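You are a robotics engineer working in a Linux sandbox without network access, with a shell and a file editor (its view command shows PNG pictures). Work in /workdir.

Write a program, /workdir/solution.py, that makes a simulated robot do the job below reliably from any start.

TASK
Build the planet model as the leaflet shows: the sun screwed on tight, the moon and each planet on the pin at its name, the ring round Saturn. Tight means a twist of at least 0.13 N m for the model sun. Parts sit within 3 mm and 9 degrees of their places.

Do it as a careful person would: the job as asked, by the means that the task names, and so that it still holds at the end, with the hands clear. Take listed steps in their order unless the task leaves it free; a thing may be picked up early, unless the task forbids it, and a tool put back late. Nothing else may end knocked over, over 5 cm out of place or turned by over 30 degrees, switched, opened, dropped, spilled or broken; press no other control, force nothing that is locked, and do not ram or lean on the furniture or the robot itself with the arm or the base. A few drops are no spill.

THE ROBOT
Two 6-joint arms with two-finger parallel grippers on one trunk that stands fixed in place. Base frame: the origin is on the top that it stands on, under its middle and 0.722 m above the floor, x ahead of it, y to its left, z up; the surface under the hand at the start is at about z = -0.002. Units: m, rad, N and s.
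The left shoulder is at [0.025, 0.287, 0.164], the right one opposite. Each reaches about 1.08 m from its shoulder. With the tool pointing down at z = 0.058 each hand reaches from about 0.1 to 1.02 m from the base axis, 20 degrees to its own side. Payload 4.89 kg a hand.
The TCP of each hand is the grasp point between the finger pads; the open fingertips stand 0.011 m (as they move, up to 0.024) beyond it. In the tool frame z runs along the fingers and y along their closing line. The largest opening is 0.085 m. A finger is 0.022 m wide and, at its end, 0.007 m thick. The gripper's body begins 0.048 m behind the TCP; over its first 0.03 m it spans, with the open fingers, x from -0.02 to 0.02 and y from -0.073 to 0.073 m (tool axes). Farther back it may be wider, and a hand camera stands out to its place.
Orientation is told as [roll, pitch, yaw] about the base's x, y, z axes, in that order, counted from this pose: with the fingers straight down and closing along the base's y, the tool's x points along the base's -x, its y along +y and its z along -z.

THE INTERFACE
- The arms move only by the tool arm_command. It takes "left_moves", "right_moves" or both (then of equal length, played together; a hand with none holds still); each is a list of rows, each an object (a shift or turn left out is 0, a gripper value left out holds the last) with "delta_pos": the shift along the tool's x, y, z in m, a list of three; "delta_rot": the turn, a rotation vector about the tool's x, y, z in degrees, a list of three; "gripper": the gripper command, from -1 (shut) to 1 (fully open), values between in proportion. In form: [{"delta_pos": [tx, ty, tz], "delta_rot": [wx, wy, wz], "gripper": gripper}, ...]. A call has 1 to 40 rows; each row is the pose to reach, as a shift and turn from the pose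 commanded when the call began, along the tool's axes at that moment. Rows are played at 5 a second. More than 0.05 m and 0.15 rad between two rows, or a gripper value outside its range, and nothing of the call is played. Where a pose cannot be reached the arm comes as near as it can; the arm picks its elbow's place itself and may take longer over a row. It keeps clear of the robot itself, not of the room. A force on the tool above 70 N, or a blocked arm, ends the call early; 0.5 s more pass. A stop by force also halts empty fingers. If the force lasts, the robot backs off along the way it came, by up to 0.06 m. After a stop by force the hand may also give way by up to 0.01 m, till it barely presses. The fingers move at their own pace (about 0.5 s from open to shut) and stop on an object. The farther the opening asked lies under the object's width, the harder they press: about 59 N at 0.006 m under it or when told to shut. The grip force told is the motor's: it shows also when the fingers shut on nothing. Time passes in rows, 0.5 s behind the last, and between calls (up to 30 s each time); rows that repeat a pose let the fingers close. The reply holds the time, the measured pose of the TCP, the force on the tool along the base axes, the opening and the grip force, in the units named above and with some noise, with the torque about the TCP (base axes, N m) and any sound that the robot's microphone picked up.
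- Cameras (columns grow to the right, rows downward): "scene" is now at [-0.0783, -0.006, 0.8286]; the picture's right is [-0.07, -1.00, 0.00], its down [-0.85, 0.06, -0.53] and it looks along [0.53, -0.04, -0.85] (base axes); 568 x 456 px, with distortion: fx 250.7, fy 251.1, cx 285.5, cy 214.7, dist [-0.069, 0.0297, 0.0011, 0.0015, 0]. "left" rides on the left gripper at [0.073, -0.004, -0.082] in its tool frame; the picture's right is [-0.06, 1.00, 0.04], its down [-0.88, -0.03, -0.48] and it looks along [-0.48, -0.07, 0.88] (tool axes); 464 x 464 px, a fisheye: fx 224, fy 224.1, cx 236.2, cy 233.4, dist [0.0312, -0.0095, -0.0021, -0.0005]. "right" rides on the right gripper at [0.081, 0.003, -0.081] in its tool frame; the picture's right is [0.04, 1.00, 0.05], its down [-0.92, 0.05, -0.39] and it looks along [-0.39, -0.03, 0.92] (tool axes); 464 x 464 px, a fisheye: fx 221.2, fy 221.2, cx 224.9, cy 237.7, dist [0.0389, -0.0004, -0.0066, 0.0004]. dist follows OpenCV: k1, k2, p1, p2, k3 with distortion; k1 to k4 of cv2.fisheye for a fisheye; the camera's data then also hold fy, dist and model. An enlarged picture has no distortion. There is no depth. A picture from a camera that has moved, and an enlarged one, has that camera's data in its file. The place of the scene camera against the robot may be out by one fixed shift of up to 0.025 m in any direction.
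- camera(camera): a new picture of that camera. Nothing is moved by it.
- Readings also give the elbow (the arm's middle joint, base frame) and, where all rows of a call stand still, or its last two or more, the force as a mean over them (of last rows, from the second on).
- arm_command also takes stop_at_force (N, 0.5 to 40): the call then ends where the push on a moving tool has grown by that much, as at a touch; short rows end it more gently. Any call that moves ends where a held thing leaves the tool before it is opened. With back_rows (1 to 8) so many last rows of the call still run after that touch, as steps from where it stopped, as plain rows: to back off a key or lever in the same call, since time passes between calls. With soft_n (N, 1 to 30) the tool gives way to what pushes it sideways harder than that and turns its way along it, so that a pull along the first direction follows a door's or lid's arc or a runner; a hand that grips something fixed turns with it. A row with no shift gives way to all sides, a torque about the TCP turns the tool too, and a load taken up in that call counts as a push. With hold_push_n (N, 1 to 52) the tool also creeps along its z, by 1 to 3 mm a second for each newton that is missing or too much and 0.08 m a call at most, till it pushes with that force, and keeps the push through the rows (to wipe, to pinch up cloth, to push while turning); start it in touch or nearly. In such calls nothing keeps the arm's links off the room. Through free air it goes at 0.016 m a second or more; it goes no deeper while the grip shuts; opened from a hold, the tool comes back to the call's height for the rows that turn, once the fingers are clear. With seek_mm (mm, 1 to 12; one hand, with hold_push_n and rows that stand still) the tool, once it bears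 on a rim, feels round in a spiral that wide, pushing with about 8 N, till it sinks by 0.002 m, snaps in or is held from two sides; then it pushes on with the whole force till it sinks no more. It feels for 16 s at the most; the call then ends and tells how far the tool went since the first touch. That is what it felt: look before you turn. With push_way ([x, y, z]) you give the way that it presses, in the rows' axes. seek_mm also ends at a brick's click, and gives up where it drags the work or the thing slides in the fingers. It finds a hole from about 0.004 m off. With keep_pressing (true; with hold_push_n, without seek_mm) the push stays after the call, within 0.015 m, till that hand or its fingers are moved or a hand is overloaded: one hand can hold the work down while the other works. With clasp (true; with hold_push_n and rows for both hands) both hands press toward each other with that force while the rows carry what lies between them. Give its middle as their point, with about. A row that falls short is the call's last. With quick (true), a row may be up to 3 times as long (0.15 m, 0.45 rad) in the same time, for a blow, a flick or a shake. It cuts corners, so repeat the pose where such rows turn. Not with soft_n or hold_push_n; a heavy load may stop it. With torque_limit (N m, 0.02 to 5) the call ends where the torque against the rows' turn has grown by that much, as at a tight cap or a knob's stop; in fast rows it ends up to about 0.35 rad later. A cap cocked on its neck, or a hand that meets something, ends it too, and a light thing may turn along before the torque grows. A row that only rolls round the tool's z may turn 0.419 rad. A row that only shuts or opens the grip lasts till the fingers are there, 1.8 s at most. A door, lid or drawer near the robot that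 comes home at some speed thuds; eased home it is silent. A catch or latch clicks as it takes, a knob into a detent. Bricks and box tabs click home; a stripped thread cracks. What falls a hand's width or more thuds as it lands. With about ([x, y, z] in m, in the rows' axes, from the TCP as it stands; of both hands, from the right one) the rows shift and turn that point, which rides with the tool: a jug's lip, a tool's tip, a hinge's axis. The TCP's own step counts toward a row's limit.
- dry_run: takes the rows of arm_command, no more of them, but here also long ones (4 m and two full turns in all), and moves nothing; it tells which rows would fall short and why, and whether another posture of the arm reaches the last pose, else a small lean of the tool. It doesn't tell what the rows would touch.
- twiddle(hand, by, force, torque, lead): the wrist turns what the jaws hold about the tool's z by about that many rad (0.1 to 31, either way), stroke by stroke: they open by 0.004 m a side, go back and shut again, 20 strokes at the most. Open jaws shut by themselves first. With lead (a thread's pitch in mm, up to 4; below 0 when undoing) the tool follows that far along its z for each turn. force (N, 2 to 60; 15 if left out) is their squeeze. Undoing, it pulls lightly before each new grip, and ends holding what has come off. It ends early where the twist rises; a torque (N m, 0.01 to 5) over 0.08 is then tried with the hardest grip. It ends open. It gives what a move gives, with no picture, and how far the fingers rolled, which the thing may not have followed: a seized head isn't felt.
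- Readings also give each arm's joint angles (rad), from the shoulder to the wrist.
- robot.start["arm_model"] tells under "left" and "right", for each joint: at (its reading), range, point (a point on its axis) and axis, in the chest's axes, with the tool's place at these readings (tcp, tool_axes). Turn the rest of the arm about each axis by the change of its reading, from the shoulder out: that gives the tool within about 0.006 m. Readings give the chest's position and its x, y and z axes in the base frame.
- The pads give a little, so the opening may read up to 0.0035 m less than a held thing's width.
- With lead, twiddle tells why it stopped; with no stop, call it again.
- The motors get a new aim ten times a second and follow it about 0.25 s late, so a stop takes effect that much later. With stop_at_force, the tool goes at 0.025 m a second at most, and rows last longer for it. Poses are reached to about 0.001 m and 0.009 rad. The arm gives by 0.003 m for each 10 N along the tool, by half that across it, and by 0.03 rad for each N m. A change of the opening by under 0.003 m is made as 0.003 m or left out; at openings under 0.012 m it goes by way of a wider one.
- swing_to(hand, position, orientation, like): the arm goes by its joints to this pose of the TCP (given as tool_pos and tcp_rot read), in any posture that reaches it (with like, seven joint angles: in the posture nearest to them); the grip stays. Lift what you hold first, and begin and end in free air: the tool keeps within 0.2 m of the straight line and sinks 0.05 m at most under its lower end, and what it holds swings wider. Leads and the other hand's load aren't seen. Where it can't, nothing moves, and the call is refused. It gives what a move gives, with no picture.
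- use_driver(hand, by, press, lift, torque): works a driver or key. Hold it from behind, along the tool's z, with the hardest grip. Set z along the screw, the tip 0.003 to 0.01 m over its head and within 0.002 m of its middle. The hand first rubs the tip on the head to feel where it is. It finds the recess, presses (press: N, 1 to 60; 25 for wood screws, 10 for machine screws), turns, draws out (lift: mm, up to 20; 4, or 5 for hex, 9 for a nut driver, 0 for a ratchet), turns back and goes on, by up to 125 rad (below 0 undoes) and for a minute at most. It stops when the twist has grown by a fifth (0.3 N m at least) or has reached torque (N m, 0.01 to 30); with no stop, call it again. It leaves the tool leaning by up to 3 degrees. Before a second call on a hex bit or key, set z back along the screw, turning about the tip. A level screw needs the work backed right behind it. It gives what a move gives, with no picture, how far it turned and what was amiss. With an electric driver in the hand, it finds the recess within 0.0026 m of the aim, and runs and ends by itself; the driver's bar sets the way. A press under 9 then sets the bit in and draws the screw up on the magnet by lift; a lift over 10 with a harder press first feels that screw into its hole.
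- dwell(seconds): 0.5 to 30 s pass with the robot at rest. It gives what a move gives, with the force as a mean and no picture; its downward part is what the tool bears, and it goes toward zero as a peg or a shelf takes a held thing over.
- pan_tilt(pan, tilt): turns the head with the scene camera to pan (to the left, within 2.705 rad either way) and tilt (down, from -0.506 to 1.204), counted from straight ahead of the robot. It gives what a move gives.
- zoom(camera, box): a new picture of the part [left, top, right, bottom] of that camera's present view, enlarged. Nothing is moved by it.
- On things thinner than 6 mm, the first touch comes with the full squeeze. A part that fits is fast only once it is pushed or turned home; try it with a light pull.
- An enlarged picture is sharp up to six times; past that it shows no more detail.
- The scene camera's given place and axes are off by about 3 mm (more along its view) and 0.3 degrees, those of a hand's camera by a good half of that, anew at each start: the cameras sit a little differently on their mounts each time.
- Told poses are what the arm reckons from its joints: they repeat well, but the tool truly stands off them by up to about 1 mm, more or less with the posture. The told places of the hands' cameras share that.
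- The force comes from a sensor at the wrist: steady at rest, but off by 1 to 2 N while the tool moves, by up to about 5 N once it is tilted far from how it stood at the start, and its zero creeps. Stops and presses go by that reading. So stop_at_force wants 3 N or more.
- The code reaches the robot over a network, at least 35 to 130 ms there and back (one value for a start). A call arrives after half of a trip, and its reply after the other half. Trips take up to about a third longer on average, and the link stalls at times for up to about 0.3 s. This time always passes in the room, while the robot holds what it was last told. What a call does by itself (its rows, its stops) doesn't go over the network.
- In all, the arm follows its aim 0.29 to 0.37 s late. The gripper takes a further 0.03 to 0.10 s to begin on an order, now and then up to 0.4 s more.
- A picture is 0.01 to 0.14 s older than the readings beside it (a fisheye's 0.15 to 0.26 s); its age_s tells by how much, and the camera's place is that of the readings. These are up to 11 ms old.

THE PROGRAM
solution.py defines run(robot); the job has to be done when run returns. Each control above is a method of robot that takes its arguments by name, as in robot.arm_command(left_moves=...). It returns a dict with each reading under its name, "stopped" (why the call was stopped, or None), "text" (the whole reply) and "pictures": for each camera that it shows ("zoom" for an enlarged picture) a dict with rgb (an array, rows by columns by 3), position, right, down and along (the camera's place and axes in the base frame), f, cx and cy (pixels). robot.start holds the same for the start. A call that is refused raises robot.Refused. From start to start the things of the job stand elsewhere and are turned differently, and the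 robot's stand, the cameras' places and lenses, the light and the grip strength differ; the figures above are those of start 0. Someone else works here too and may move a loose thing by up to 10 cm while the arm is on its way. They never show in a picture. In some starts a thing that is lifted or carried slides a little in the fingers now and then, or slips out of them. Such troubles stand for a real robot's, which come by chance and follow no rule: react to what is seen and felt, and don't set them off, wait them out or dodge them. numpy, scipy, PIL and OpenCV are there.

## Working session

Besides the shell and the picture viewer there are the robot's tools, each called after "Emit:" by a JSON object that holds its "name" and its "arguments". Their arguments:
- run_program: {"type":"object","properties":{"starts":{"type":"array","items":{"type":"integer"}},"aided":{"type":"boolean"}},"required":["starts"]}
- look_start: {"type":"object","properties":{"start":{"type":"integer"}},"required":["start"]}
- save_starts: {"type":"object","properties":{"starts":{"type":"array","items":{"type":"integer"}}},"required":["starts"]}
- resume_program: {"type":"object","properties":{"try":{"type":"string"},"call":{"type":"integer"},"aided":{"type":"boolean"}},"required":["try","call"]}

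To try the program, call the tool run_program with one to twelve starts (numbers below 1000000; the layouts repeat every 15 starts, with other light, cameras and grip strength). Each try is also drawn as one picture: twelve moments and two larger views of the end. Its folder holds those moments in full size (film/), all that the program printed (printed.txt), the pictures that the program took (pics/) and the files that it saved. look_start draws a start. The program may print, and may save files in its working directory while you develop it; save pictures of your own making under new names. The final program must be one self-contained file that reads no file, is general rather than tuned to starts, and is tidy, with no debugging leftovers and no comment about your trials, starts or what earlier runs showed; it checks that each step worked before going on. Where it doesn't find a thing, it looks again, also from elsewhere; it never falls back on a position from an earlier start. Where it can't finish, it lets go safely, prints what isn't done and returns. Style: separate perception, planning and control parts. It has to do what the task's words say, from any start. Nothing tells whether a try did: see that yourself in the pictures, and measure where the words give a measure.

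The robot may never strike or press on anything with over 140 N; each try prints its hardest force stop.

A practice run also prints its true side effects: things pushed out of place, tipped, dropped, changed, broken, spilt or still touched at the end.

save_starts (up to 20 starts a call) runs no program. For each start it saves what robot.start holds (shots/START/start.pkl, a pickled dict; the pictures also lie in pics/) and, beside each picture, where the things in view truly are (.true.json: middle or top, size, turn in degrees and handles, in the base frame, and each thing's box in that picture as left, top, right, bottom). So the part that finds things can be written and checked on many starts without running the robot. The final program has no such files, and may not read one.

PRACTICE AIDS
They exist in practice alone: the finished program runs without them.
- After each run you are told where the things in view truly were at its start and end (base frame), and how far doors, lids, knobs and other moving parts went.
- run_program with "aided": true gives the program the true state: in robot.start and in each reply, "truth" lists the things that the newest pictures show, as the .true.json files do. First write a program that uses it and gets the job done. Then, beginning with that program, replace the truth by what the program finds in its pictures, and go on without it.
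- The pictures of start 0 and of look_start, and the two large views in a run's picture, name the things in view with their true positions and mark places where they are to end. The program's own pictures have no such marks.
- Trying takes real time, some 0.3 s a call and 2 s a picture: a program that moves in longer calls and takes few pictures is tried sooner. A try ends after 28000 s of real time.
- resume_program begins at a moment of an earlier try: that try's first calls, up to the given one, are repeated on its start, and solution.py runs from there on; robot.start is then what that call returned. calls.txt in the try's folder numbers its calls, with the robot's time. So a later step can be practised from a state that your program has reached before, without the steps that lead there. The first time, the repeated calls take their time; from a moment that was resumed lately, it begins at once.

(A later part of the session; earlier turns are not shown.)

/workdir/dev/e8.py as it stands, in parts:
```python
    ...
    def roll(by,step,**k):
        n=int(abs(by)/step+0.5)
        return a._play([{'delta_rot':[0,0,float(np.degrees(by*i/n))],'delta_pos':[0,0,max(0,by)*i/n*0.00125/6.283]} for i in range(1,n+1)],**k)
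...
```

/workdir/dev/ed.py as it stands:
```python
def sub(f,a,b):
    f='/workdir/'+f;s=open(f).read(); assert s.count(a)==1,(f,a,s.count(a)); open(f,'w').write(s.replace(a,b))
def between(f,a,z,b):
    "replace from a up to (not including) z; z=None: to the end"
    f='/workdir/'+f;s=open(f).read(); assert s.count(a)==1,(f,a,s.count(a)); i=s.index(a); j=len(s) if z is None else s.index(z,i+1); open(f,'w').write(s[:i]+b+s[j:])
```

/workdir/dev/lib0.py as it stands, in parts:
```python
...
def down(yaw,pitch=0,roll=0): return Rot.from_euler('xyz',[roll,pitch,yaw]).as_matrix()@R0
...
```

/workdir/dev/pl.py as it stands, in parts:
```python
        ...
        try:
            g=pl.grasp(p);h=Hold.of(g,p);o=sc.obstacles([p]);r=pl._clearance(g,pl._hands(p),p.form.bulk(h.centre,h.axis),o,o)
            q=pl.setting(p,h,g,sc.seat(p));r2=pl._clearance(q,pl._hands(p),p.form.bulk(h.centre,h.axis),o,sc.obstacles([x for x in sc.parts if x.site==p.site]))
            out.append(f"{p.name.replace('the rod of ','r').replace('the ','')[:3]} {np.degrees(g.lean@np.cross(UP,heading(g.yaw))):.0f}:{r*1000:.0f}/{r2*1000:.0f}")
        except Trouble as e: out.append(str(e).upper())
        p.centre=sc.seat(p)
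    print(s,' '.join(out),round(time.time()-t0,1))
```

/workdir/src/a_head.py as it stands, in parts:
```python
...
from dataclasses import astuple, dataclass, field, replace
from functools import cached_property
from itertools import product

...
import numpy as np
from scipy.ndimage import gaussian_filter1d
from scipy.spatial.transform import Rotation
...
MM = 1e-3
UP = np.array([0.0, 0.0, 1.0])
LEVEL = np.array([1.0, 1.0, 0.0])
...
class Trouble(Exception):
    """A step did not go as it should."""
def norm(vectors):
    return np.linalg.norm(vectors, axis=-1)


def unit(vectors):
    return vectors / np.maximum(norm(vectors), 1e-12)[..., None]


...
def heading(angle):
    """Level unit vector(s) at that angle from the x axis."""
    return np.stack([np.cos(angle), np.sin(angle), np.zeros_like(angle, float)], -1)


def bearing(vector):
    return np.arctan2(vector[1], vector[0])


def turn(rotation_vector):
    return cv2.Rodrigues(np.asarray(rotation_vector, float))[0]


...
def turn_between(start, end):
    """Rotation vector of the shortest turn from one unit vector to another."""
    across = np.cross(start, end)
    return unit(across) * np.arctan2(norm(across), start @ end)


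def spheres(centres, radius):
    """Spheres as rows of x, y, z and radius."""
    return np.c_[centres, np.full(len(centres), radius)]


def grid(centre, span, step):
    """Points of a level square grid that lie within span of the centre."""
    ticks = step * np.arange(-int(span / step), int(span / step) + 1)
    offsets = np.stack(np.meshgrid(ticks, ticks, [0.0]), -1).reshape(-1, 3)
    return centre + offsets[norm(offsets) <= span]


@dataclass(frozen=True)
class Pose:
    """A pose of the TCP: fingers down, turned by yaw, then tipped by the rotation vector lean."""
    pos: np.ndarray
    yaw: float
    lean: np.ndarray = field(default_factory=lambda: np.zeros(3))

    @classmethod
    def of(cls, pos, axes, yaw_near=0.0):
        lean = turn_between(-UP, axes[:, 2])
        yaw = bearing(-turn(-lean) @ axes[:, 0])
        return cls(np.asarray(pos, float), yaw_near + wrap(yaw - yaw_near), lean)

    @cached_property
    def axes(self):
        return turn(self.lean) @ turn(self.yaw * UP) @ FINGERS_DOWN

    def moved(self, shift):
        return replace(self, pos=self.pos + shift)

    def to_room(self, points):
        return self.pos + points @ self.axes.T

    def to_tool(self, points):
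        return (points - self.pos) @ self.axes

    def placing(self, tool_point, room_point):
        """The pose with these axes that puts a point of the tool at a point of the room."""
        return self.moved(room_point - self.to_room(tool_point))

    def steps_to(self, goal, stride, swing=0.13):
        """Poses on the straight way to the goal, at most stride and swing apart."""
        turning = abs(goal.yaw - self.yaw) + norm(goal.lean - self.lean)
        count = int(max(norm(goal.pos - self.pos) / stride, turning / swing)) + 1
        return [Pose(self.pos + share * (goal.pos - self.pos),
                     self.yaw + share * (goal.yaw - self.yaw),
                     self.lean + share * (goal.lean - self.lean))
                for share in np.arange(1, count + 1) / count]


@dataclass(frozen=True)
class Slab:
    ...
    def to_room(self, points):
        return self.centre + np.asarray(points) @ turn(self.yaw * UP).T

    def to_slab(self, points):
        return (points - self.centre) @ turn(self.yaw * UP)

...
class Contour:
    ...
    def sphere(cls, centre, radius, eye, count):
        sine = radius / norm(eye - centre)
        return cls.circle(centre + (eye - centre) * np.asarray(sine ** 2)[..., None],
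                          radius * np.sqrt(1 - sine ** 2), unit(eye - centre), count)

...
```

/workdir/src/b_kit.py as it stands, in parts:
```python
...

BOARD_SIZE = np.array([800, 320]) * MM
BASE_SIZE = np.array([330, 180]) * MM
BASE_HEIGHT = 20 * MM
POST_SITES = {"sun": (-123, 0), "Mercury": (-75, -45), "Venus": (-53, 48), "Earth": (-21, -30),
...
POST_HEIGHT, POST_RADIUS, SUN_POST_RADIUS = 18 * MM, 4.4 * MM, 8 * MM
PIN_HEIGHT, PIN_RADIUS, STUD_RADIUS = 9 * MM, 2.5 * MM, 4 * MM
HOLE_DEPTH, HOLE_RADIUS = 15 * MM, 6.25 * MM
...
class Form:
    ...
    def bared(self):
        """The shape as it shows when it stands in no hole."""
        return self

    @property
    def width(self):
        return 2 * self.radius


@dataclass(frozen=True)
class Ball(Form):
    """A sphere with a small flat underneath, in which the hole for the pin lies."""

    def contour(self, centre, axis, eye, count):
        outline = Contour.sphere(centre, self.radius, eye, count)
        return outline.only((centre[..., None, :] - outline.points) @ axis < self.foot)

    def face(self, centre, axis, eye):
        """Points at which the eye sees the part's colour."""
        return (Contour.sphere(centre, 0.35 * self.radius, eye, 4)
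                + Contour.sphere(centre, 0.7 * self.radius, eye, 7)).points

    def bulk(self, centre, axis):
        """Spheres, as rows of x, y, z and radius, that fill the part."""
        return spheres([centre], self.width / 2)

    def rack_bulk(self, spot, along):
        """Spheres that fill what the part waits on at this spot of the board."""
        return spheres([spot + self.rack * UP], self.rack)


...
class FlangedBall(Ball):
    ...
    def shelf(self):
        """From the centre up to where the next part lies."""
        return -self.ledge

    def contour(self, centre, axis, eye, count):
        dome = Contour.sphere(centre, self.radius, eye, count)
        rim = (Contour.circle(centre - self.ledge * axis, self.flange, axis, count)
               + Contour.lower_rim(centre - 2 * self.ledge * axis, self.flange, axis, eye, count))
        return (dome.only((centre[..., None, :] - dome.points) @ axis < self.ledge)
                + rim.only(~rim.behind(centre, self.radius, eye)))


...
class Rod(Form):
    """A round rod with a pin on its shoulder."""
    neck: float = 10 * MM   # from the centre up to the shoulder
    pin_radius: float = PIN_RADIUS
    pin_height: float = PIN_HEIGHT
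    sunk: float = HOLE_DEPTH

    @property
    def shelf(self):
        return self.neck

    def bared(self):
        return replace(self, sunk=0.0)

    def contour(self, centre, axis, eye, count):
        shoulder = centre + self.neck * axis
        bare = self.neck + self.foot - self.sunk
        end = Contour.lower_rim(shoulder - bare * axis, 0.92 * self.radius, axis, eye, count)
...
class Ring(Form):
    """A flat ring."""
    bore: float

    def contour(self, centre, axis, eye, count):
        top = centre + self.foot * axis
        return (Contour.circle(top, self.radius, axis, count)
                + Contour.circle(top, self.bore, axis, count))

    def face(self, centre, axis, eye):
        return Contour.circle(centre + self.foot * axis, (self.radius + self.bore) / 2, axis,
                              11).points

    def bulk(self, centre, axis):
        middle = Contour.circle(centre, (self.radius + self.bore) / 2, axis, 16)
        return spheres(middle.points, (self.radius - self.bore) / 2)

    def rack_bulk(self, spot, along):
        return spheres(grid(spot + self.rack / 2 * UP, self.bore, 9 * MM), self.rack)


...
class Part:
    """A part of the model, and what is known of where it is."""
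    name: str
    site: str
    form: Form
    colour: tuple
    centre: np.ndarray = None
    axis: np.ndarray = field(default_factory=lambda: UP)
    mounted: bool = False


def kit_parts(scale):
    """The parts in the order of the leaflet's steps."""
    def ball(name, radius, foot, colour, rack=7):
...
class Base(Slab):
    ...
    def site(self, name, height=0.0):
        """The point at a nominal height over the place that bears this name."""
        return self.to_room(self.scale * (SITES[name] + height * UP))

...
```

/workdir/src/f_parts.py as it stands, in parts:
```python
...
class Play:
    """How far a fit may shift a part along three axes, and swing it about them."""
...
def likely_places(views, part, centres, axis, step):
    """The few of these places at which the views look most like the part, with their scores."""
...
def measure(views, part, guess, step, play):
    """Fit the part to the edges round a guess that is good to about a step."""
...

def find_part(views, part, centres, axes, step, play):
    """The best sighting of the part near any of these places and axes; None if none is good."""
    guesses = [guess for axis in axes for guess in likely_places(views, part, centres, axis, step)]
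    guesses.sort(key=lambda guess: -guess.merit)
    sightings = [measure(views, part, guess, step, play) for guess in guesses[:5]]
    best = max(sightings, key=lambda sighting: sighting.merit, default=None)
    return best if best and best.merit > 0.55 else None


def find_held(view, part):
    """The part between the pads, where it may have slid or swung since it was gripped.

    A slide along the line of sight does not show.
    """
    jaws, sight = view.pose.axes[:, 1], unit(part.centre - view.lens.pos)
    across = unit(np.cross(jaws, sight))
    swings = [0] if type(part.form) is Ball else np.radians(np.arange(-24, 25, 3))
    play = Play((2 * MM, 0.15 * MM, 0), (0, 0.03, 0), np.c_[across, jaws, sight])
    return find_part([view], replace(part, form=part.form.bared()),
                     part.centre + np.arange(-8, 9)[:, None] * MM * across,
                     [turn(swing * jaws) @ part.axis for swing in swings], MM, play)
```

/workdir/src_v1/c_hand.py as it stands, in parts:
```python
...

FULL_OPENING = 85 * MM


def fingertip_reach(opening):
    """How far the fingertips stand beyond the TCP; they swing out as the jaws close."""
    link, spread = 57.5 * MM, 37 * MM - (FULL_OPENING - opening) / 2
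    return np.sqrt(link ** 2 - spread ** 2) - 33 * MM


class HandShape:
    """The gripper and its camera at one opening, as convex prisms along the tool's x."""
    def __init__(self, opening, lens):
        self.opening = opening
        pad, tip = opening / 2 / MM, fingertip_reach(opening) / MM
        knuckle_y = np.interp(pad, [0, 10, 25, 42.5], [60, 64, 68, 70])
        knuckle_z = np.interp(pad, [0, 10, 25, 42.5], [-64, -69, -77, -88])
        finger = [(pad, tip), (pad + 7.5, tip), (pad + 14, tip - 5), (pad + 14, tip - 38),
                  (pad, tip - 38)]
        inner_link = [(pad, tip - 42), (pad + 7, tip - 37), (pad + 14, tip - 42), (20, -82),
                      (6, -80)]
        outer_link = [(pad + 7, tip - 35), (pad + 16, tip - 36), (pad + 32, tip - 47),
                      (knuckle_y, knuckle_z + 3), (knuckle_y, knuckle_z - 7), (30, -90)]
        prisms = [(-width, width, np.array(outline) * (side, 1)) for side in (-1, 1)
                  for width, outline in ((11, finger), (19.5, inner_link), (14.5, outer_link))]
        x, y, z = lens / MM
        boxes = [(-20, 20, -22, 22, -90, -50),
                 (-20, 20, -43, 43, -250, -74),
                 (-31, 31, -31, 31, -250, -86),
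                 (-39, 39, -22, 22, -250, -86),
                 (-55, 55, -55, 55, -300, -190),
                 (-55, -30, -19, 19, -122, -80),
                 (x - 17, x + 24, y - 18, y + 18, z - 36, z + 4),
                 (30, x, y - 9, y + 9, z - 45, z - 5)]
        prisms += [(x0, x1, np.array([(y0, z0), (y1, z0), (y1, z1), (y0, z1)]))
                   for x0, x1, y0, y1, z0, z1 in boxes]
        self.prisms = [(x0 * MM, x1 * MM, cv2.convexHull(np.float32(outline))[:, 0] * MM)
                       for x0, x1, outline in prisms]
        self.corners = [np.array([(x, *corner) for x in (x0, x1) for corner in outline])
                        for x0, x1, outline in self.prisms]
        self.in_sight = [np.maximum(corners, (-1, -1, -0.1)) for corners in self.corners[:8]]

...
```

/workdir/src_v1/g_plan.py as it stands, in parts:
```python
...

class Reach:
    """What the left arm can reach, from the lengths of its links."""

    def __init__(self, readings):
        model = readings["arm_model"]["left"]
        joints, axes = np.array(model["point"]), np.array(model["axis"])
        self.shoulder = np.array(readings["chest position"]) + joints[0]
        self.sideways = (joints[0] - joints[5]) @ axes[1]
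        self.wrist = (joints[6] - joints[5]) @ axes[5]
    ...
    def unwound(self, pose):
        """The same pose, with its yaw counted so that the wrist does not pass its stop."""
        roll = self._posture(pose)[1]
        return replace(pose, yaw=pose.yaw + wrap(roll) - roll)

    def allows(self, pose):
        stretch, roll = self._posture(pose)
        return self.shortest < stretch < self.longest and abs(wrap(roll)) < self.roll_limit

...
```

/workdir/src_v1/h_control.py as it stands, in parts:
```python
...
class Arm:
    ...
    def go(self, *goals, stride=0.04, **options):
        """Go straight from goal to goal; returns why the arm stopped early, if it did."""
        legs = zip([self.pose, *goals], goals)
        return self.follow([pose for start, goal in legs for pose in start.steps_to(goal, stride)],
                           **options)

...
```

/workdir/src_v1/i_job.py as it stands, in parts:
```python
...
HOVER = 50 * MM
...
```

View /workdir/pics/a.png

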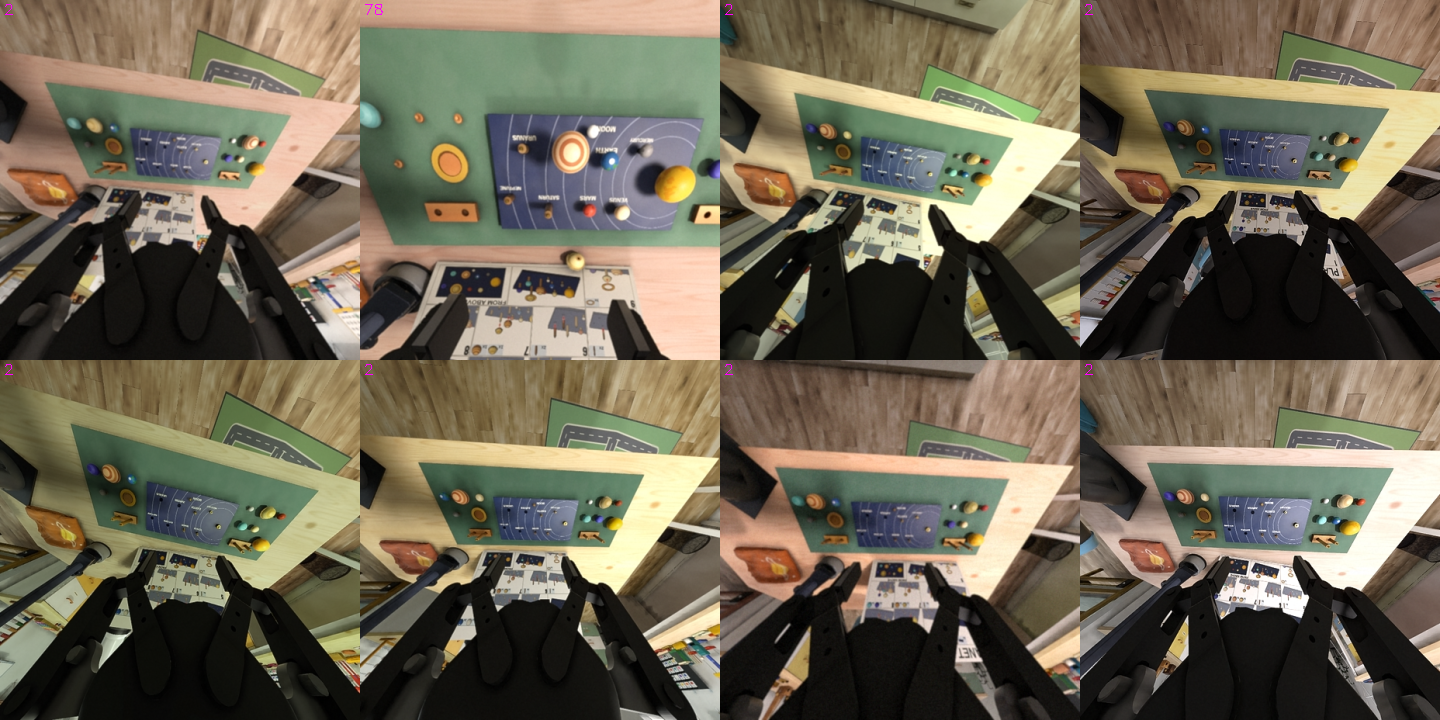

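```bash
cd /workdir; python3 - <<'E'
exec(open('/workdir/dev/ed.py').read())
sub('src/a_head.py','from functools import cached_property\n','from functools import cached_property, lru_cache\n')
sub('src/a_head.py','import gaussian_filter1d','import gaussian_filter1d, map_coordinates')
sub('src/a_head.py','''@dataclass(frozen=True)
class Pose:''','''def directions(count):
    """Unit vectors spread evenly over the sphere."""
    heights = np.linspace(1, -1, count)[:, None]
    return np.sqrt(1 - heights ** 2) * heading(2.4 * np.arange(count)) + heights * UP


@dataclass(frozen=True)
class Pose:''')
sub('src/a_head.py','''def spheres(''','''def slant(axis):
    """The angle between unit vector(s) and the upright."""
    return np.arccos(np.clip(axis[..., 2], -1, 1))


def spheres(''')
between('src/c_hand.py','''        self.corners = [''','''

# =====''','''        self.blocks = [np.array([(x, *corner) for x in (x0, x1) for corner in outline])
                       for x0, x1, outline in self.prisms]
        self.in_sight = [np.maximum(corners, (-1, -1, -0.1)) for corners in self.blocks[:8]]


class HandSweep:
    """The space that the hand takes up while its jaws open from a width by a gap."""
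    CELL = 2 * MM
    LOW, HIGH = np.array([-84, -100, -200]) * MM, np.array([134, 100, 54]) * MM

    def __init__(self, width, gap, lens):
        shapes = [HandShape(opening, lens) for opening in (width, width + gap)]
        self.prisms = [prism for shape in shapes for prism in shape.prisms]
        self.corners = np.unique(np.vstack(shapes[0].blocks + shapes[1].blocks), axis=0)

    @cached_property
    def _distances(self):
        x, y, z = (np.float32(np.arange(low, high, self.CELL))
                   for low, high in zip(self.LOW, self.HIGH))
        section = np.stack(np.meshgrid(y, z, indexing="ij"), -1)
        nearest = np.float32(np.inf)
        for x0, x1, outline in self.prisms:
            sides = np.roll(outline, -1, 0) - outline
            offsets = section[..., None, :] - outline
            share = np.clip((offsets * sides).sum(-1) / (sides * sides).sum(-1), 0, 1)
            outside = (sides[:, 0] * offsets[..., 1] < sides[:, 1] * offsets[..., 0]).any(-1)
            across = outside * norm(offsets - share[..., None] * sides).min(-1)
            along = x - np.clip(x, x0, x1)
            nearest = np.minimum(nearest, across ** 2 + along[:, None, None] ** 2)
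        return np.sqrt(nearest)

    def distance(self, points):
        """How far points, given in the tool's frame, are from the hand."""
        return map_coordinates(self._distances, ((points - self.LOW) / self.CELL).T, order=1,
                               mode="nearest")
''')
# kit
sub('src/b_kit.py','BOARD_SIZE = np.array([800, 320]) * MM\n','BOARD_SIZE = np.array([800, 320]) * MM\nBOARD_HEIGHT = 9 * MM\n')
sub('src/b_kit.py','''        """The shape as it shows when it stands in no hole."""
        return self
''','''        """The shape as it shows when it stands in no hole."""
        return self

    def height(self, axis):
        """How high the centre lies over a level floor when the axis points this way."""
        return self.foot * abs(axis[2]) + self.radius * norm(axis * LEVEL)

    def resting_axes(self):
        """The axes with which to look for the part after a fall."""
        return [UP]
''')
sub('src/b_kit.py','''in which the hole for the pin lies."""
''','''in which the hole for the pin lies."""
    engagement = PIN_HEIGHT

    def height(self, axis):
        past_flat = slant(axis) - np.arccos(self.foot / self.radius)
        return self.radius * np.cos(min(past_flat, 0.0))
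''')
sub('src/b_kit.py','''        return -self.ledge
''','''        return -self.ledge

    def height(self, axis):
        return max(super().height(axis),
                   self.flange * norm(axis * LEVEL) + 1.5 * self.ledge * axis[2])

    def resting_axes(self):
        return directions(60)
''')
sub('src/b_kit.py','''    sunk: float = HOLE_DEPTH
''','''    sunk: float = HOLE_DEPTH
    engagement = HOLE_DEPTH
''')
sub('src/b_kit.py','''        return replace(self, sunk=0.0)
''','''        return replace(self, sunk=0.0)

    def resting_axes(self):
        return [UP, *heading(np.radians(np.arange(0, 360, 7.5)))]
''')
sub('src/b_kit.py','''    bore: float
''','''    bore: float
    engagement = 14 * MM
''')
sub('src/b_kit.py','''    mounted: bool = False
''','''    mounted: bool = False

    def bulk(self):
        return self.form.bulk(self.centre, self.axis)
''')
# parts
between('src/f_parts.py','def find_part','def find_held','''def find_part(views, part, trials, step, play):
    """The best sighting of the part, or None if there is no good one.

    trials are pairs of centres, a step apart, and an axis.
    """
    guesses = [guess for centres, axis in trials
               for guess in likely_places(views, part, centres, axis, step)]
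    guesses.sort(key=lambda guess: -guess.merit)
    sightings = [measure(views, part, guess, step, play) for guess in guesses[:5]]
    best = max(sightings, key=lambda sighting: sighting.merit, default=None)
    return best if best and best.merit > CONVINCING else None


def find_near(views, part, span, rise):
    """The part within span of where it is thought to be, at a height that is good to a rise."""
    return find_part(views, part, [(grid(part.centre, span, MM), part.axis)], MM,
                     Play((3 * MM, 3 * MM, rise), (0.01, 0.01, 0.01)))


''')
between('src/f_parts.py','''    swings = [0] if''',None,'''    part = replace(part, form=part.form.bared())
    sway = 0.0 if isinstance(part.form, Ball) else 0.03
    play = Play((2 * MM, 0.15 * MM, 0), (0, sway, 0), np.c_[across, jaws, sight])
    centres = part.centre + np.arange(-8, 9)[:, None] * MM * across
    swings = np.radians(np.arange(-24, 25, 3)) if sway else [0.0]
    slid = find_part([view], part, [(centres, turn(swing * jaws) @ part.axis) for swing in swings],
                     MM, play)
    kept = measure([view], part, part, MM, play)
    if slid and slid.merit > max(kept.merit + 0.15, 0.75):
        return slid
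    return kept if kept.merit > CONVINCING else None


''')
sub('src/f_parts.py','''@dataclass(frozen=True)
class Sighting:''','''CONVINCING = 0.55   # the least merit of a sighting


@dataclass(frozen=True)
class Sighting:''')
between('src/g_plan.py','@dataclass\nclass Scene',None,'''@dataclass
class Scene:
    """Where the things of the job are."""
    base: Base
    board: Slab
    parts: list
    racks: dict = field(default_factory=dict)

    def move_base(self, base):
        """Take the base's new place, with all that is mounted on it."""
        for part in self.parts:
            if part.mounted:
                part.centre = base.to_room(self.base.to_slab(part.centre))
        self.base = base

    def stack(self, part):
        """The parts that belong at this one's site, from the bottom up."""
        return [other for other in self.parts if other.site == part.site]

    def under(self, part):
        stack = self.stack(part)
        return stack[:stack.index(part)]

    def seat(self, part):
        """Where the part's centre belongs."""
        bottom = self.base.site(part.site, POST_HEIGHT if part.site in POST_SITES else -HOLE_DEPTH)
        rise = sum(other.form.foot + other.form.shelf for other in self.under(part))
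        return bottom + (rise + part.form.foot) * UP

    def at_seat(self, part):
        """Whether the part is on its pin or in its hole, if not yet home."""
        offset = part.centre - self.seat(part)
        return norm(offset * LEVEL) < 2.5 * MM and abs(offset[2]) < part.form.engagement

    def bulk(self, but=()):
        """Spheres that fill the parts whose places are known; but lists parts to leave out."""
        return np.vstack([np.empty((0, 4))] + [part.bulk() for part in self.parts
                                               if part.centre is not None and part not in but])

    def obstacles(self, but=()):
        """Spheres that fill the parts, their racks and the posts."""
        posts = [spheres([self.base.site(name, height) for height in (7 * MM, 14 * MM, 22 * MM)],
                         SUN_POST_RADIUS if name == "sun" else 5 * MM)
                 for name in POST_SITES if name not in [part.site for part in but]]
        racks = [bulk for part, bulk in self.racks.items() if part not in but]
        return np.vstack(posts + racks + [self.bulk(but)])

    def ground(self, points, margin=0.0):
        """The height of the base, board or table under points, with edges moved out by a margin."""
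        return np.select([self.base.beyond(points) < margin, self.board.beyond(points) < margin],
                         [self.base.centre[2], self.board.centre[2]],
                         self.board.centre[2] - self.base.scale * BOARD_HEIGHT)

    def floor(self, points):
        """The height below which the hand must not go.

        It rises round the board, as the leaflet does, but only behind a part that has rolled off.
        """
        beyond = self.board.beyond(points)
        for part in self.parts:
            if part.centre is not None and part.centre[2] < self.board.centre[2] + part.form.foot:
                strayed = self.board.beyond(part.centre) + 0.6 * part.form.radius
                beyond = beyond - max(strayed, 0) * (norm((points - part.centre) * LEVEL) < 0.16)
        return self.ground(points, 6 * MM) + np.clip(1.9 * beyond, 0, 0.28)

    def free_spot(self, part):
        """A place on the board near the base, with room all round for setting the part down."""
        spots, obstacles = grid(self.base.centre, 0.25, 5 * MM), self.obstacles(but=[part])
        gaps = norm((spots[:, None] - obstacles[:, :3]) * LEVEL) - obstacles[:, 3]
        room = np.min([gaps.min(1), self.base.beyond(spots), -self.board.beyond(spots)], 0)
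        spot = spots[np.argmax(np.minimum(room, 45 * MM) - 0.05 * norm(spots - self.base.centre))]
        return spot * LEVEL + self.board.centre * UP


def tilted(pos, yaw, tilt, roll=0.0):
    """A pose tipped about the closing line so as to lift the camera, and rolled across that."""
    return Pose(pos, yaw, tilt * heading(yaw + np.pi / 2) + roll * heading(yaw))


@dataclass(frozen=True)
class Hold:
    """A part, with its centre and axis in the frame of the tool that holds it."""
    part: Part
    centre: np.ndarray
    axis: np.ndarray

    @classmethod
    def of(cls, pose, part):
        """The hold that closing the jaws gives; they bring the part to their middle."""
        return cls(part, pose.to_tool(part.centre) * (1, 0, 1), part.axis @ pose.axes)

    @cached_property
    def bulk(self):
        return self.part.form.bulk(self.centre, self.axis)

    def righted(self, pose, centre, short=0.0):
        """The pose nearest to this one with the part's centre there and its axis upright.

        short is the angle by which the axis may stay short of that.
        """
        righting = turn_between(pose.axes @ self.axis, UP)
        axes = turn(unit(righting) * max(0.0, norm(righting) - short)) @ pose.axes
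        return Pose.of(pose.pos, axes, pose.yaw).placing(self.centre, centre)


class Planner:
    """Chooses poses and ways that the arm reaches and that keep the hand clear of everything."""
    JAW_GAP = 11 * MM       # by which the open jaws are wider than the part
    AMPLE = 7 * MM          # more clearance than this is hardly better
    SCANT = 1 * MM          # less clearance than this will not do
    YAWS = np.radians(np.arange(0, 360, 7.5))
    TILTS = np.radians(np.arange(-45, 55, 3))
    ROLLS = np.radians(np.arange(-21, 22, 7))

    def __init__(self, reach, scene, lens):
        self.reach, self.scene, self.lens = reach, scene, lens
        self._hand = lru_cache(3)(lambda width: HandSweep(width, self.JAW_GAP, lens))

    def above(self, pose, rise=HOVER):
        return self.reach.nearest(pose.moved(rise * UP))

    def _clearance(self, pose, hold, obstacles, others):
        """The least room that the hand has among obstacles, and its load among others, on rising."""
        hand = self._hand(hold.part.form.width)
        room = (hand.distance(pose.to_tool(obstacles[:, :3])) - obstacles[:, 3]).min()
        if room > self.SCANT:
            corners = pose.to_room(hand.corners)
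            room = min(room, (corners[:, 2] - self.scene.floor(corners)).min() + 1.5 * MM)
        if room < self.SCANT or not (self.reach.allows(pose)
                                     and self.reach.allows(pose.moved(UNSEATED * UP))):
            return -np.inf
        for rise in np.arange(12, 100, 12) * MM:
            step = self.above(pose, rise)
            room = (hand.distance(step.to_tool(obstacles[:, :3])) - obstacles[:, 3]).min(initial=room)
            if rise > UNSEATED:
                gaps = norm(step.to_room(hold.bulk[:, :3])[:, None] - others[:, :3])
                room = (gaps - hold.bulk[:, 3:] - others[:, 3]).min(initial=room)
        return room

    def _merit(self, room):
        return min(room, self.AMPLE) + 0.03 * min(room, 3 * self.AMPLE)

    def _grasps(self, part):
        """Poses in which the pads meet the part, with their drawbacks, the least first.

        A good grasp comes along the part's axis and has the part deep in the middle of the pads.
        """
        form = part.form
        grips = [(side * (PAD_WIDTH / 2 - depth), depth)
                 for depth in (6 * MM, min(4 * MM, form.foot)) for side in (-1, 0, 1)]
        grips = np.array([(0, 10 * MM), *grips])
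        turns = np.array(list(product(bearing(part.axis) + self.YAWS, self.TILTS, self.ROLLS)))
        leans = Rotation.from_rotvec(turns[:, ::-1] * LEVEL)
        axis = (Rotation.from_rotvec(turns[:, :1] * UP) * leans).inv().apply(part.axis)
        drawbacks = (6 * slant(axis) + 0.5 * norm(turns[:, 1:]) + (turns[:, 1] < 0)) * MM
        if type(form) is not Ball:
            drawbacks[abs(axis[:, 1]) > 0.07] = np.inf
        drawbacks = drawbacks[:, None] + 0.4 * (10 * MM - grips[:, 1]) + 0.1 * abs(grips[:, 0])
        for row, column in zip(*np.unravel_index(np.argsort(drawbacks, None), drawbacks.shape)):
            if np.isfinite(drawbacks[row, column]):
                aside, depth = grips[column]
                point = np.array([aside, 0, fingertip_reach(form.width) - depth])
                yield (tilted(part.centre, *turns[row]).placing(point, part.centre),
                       drawbacks[row, column])

    def grasp(self, part):
        """The pose in which to close the fingers on the part, with the part in sight from above."""
        others, best = self.scene.obstacles(but=self.scene.under(part)[-1:] + [part]), (-np.inf, None)
        for pose, drawback in self._grasps(part):
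            if self._merit(np.inf) - drawback < best[0]:
                break
            room = self._clearance(pose, Hold.of(pose, part), others, others)
            if room > self.SCANT and self._merit(room) - drawback > best[0]:
                sight = np.linspace(part.centre, self.above(pose).to_room(self.lens), 40)[4:]
                if (norm(sight[:, None] - others[:, :3]) > others[:, 3] + 3 * MM).all():
                    best = (self._merit(room) - drawback, pose)
        if best[1] is None:
            raise Trouble(f"the hand cannot get at {part.name}")
        return self.reach.unwound(best[1])

    def setting(self, hold, start, centre, short=0.0):
        """The pose with the held part's centre there and its axis upright, or short of that.

        None if the hand has no room for it.
        """
        obstacles = self.scene.obstacles(but=[hold.part])
        others = self.scene.obstacles([part for part in self.scene.stack(hold.part)
                                       if part.mounted or part is hold.part])
        best = (-np.inf, None)
        for yaw in self.YAWS:
            turned = Pose.of(centre, turn(yaw * UP) @ start.axes)
            pose = self.reach.unwound(hold.righted(turned, centre, short))
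            if norm(pose.lean) < 1.0:
                room = self._clearance(pose, hold, obstacles, others)
                merit = self._merit(room) - 0.2 * MM * abs(pose.yaw - start.yaw)
                if room > self.SCANT and merit > best[0]:
                    best = (merit, pose)
        return best[1]

    def parking(self, hold, start):
        """The pose in which to leave the held part on the board, as upright as the hand allows."""
        spot = self.scene.free_spot(hold.part)
        for short, fall in product(np.radians(np.arange(0, 181, 10)), np.arange(0, 10, 3) * MM):
            height = hold.part.form.height(turn((short, 0, 0)) @ UP)
            pose = self.setting(hold, start, spot + (height + fall) * UP, short)
            if pose:
                return pose
        raise Trouble(f"the hand has no room to set {hold.part.name} down")

    def headroom(self, pose, opening, hold=None):
        """How high the hand and its load pass over whatever is below or close beside them."""
        points = pose.to_room(np.vstack(HandShape(opening, self.lens).blocks))
        obstacles = self.scene.obstacles(but=[hold.part] if hold else [])
        if hold:
            points = np.r_[points, pose.to_room(hold.bulk[:, :3]) - hold.bulk[:, 3:] * UP]
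        near = norm((points[:, None] - obstacles[:, :3]) * LEVEL) < obstacles[:, 3] + 35 * MM
        tops = np.where(near, obstacles[:, 2] + obstacles[:, 3], -np.inf).max(1)
        return (points[:, 2] - np.maximum(tops, self.scene.floor(points))).min() - 12 * MM

    def way(self, start, goal, opening, hold):
        """Poses up from the start, level over everything and down to the goal."""
        height = max(min(start.pos[2], goal.pos[2]),
                     *(pose.pos[2] - self.headroom(pose, opening, hold)
                       for pose in start.steps_to(goal, 0.02)))
        over = [pose.moved(max(0.0, height - pose.pos[2]) * UP) for pose in (start, goal)]
        stride = 0.02 if hold else 0.035
        poses = (start.steps_to(over[0], 0.02) + over[0].steps_to(over[1], stride)
                 + over[1].steps_to(goal, 0.02))
        return [self.reach.nearest(pose) for pose in poses]


''')
sub('src/g_plan.py','class Reach:','''HOVER = 50 * MM     # from this far above, the hand looks before it goes down
UNSEATED = 18 * MM  # lifted this far, a part is clear of its pin or hole


class Reach:''')
sub('src/c_hand.py','FULL_OPENING = 85 * MM\n','FULL_OPENING = 85 * MM\nPAD_WIDTH = 22 * MM\n')
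between('dev/pl.py','''            g=pl.grasp(p)''','''            out.append(f''','''            g=pl.grasp(p);h=Hold.of(g,p);o=sc.obstacles([p]);r=pl._clearance(g,h,o,o)
            q=pl.setting(h,g,sc.seat(p));r2=pl._clearance(q,h,o,sc.obstacles(sc.stack(p))) if q else -1
''')
sub('dev/pl.py','p.centre=sc.seat(p)','p.centre=sc.seat(p);p.mounted=True')
sub('dev/pl.py','''{r*1000:.0f}/{r2*1000:.0f}")''','''{r*1000:.0f}/{r2*1000:.0f}"+(f"x{h.centre[0]/MM:.0f}" if abs(h.centre[0])>MM else "")+(f"d{(fingertip_reach(p.form.width)-h.centre[2])/MM:.0f}" if fingertip_reach(p.form.width)-h.centre[2]<9*MM else ""))''')
E
python3 dev/pl.py 0 2 5 7 10 12
```

```text
0 sun 18:7/24 Mer 0:9/20 Ven 0:8/19 Ear 3:9/19 moo 0:8/17 Mar 15:8/19 rJu 0:23/17 rSa 0:21/36 rUr 6:18/12 rNe 0:20/13 Jup 0:18/17 Sat 3:13/14 Ura 0:11/8 Nep 0:11/7 rin 0:5/6 44.7
2 sun -33:2/21 Mer 0:6/17 Ven 18:6/17 Ear 0:10/10 moo 6:7/18 Mar -33:6/17 rJu 12:23/21 rSa 0:22/39 rUr 0:22/14 rNe 21:22/11 Jup 0:19/17 Sat 18:12/15 Ura 6:11/9 Nep 0:11/8 rin 0:5/7 54.8
5 sun 33:6/22 Mer 0:9/17 Ven 0:8/18 Ear 18:6/16 moo 6:6/17 Mar 30:4/14 rJu 12:21/19 rSa 0:22/36 rUr 0:19/13 rNe 21:20/10 Jup 0:17/16 Sat 18:11/14 Ura 6:10/8 Nep 0:10/8 rin 0:5/6 74.7
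7 sun -36:6/21 Mer 0:9/20 Ven 15:6/16 Ear 0:9/8 moo 3:7/17 Mar 27:7/17 rJu 18:22/20 rSa 0:23/38 rUr 0:20/13 rNe 6:18/12 Jup 0:18/17 Sat 15:11/14 Ura 0:11/8 Nep 3:10/8 rin 0:5/6 62.3
10 sun 0:15/20 Mer 3:9/20 Ven 0:9/20 Ear 0:10/21 moo 0:8/19 Mar 0:8/18 rJu 0:21/19 rSa 0:25/38 rUr 0:22/14 rNe 0:22/14 Jup 0:19/17 Sat 0:15/15 Ura 0:9/8 Nep 0:11/8 rin 0:5/7 30.9
12 sun 24:7/18 Mer 0:6/16 Ven 21:7/18 Ear 0:10/20 moo 0:8/19 Mar 9:6/16 rJu 0:23/18 rSa 0:24/34 rUr 3:21/13 rNe 15:21/11 Jup 0:18/17 Sat 9:13/15 Ura 0:12/9 Nep 0:11/8 rin 0:5/7 45.6Traceback (most recent call last):
  File "<stdin>", line 19, in <module>
  File "<string>", line 5, in between
ValueError: substring not found
```

```bash
ls -t /tmp/bash_jobs.$UID/ | head -3; for d in $(ls -t /tmp/bash_jobs.$UID/ | head -2); do ls -la /tmp/bash_jobs.$UID/$d; done; grep -rl "class HandSweep" /tmp 2>/dev/null
```

```text
d2794a1847b3
total 20
drwx------ 2 agent agent 4096 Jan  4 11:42 .
drwx------ 3 agent agent 4096 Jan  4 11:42 ..
-rw-r--r-- 1 agent agent    4 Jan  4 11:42 pid
-rw-r--r-- 1 agent agent    0 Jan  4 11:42 stderr
-rw-r--r-- 1 agent agent   13 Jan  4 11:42 stdout
-rw-r--r-- 1 agent agent  310 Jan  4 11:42 waiter
```

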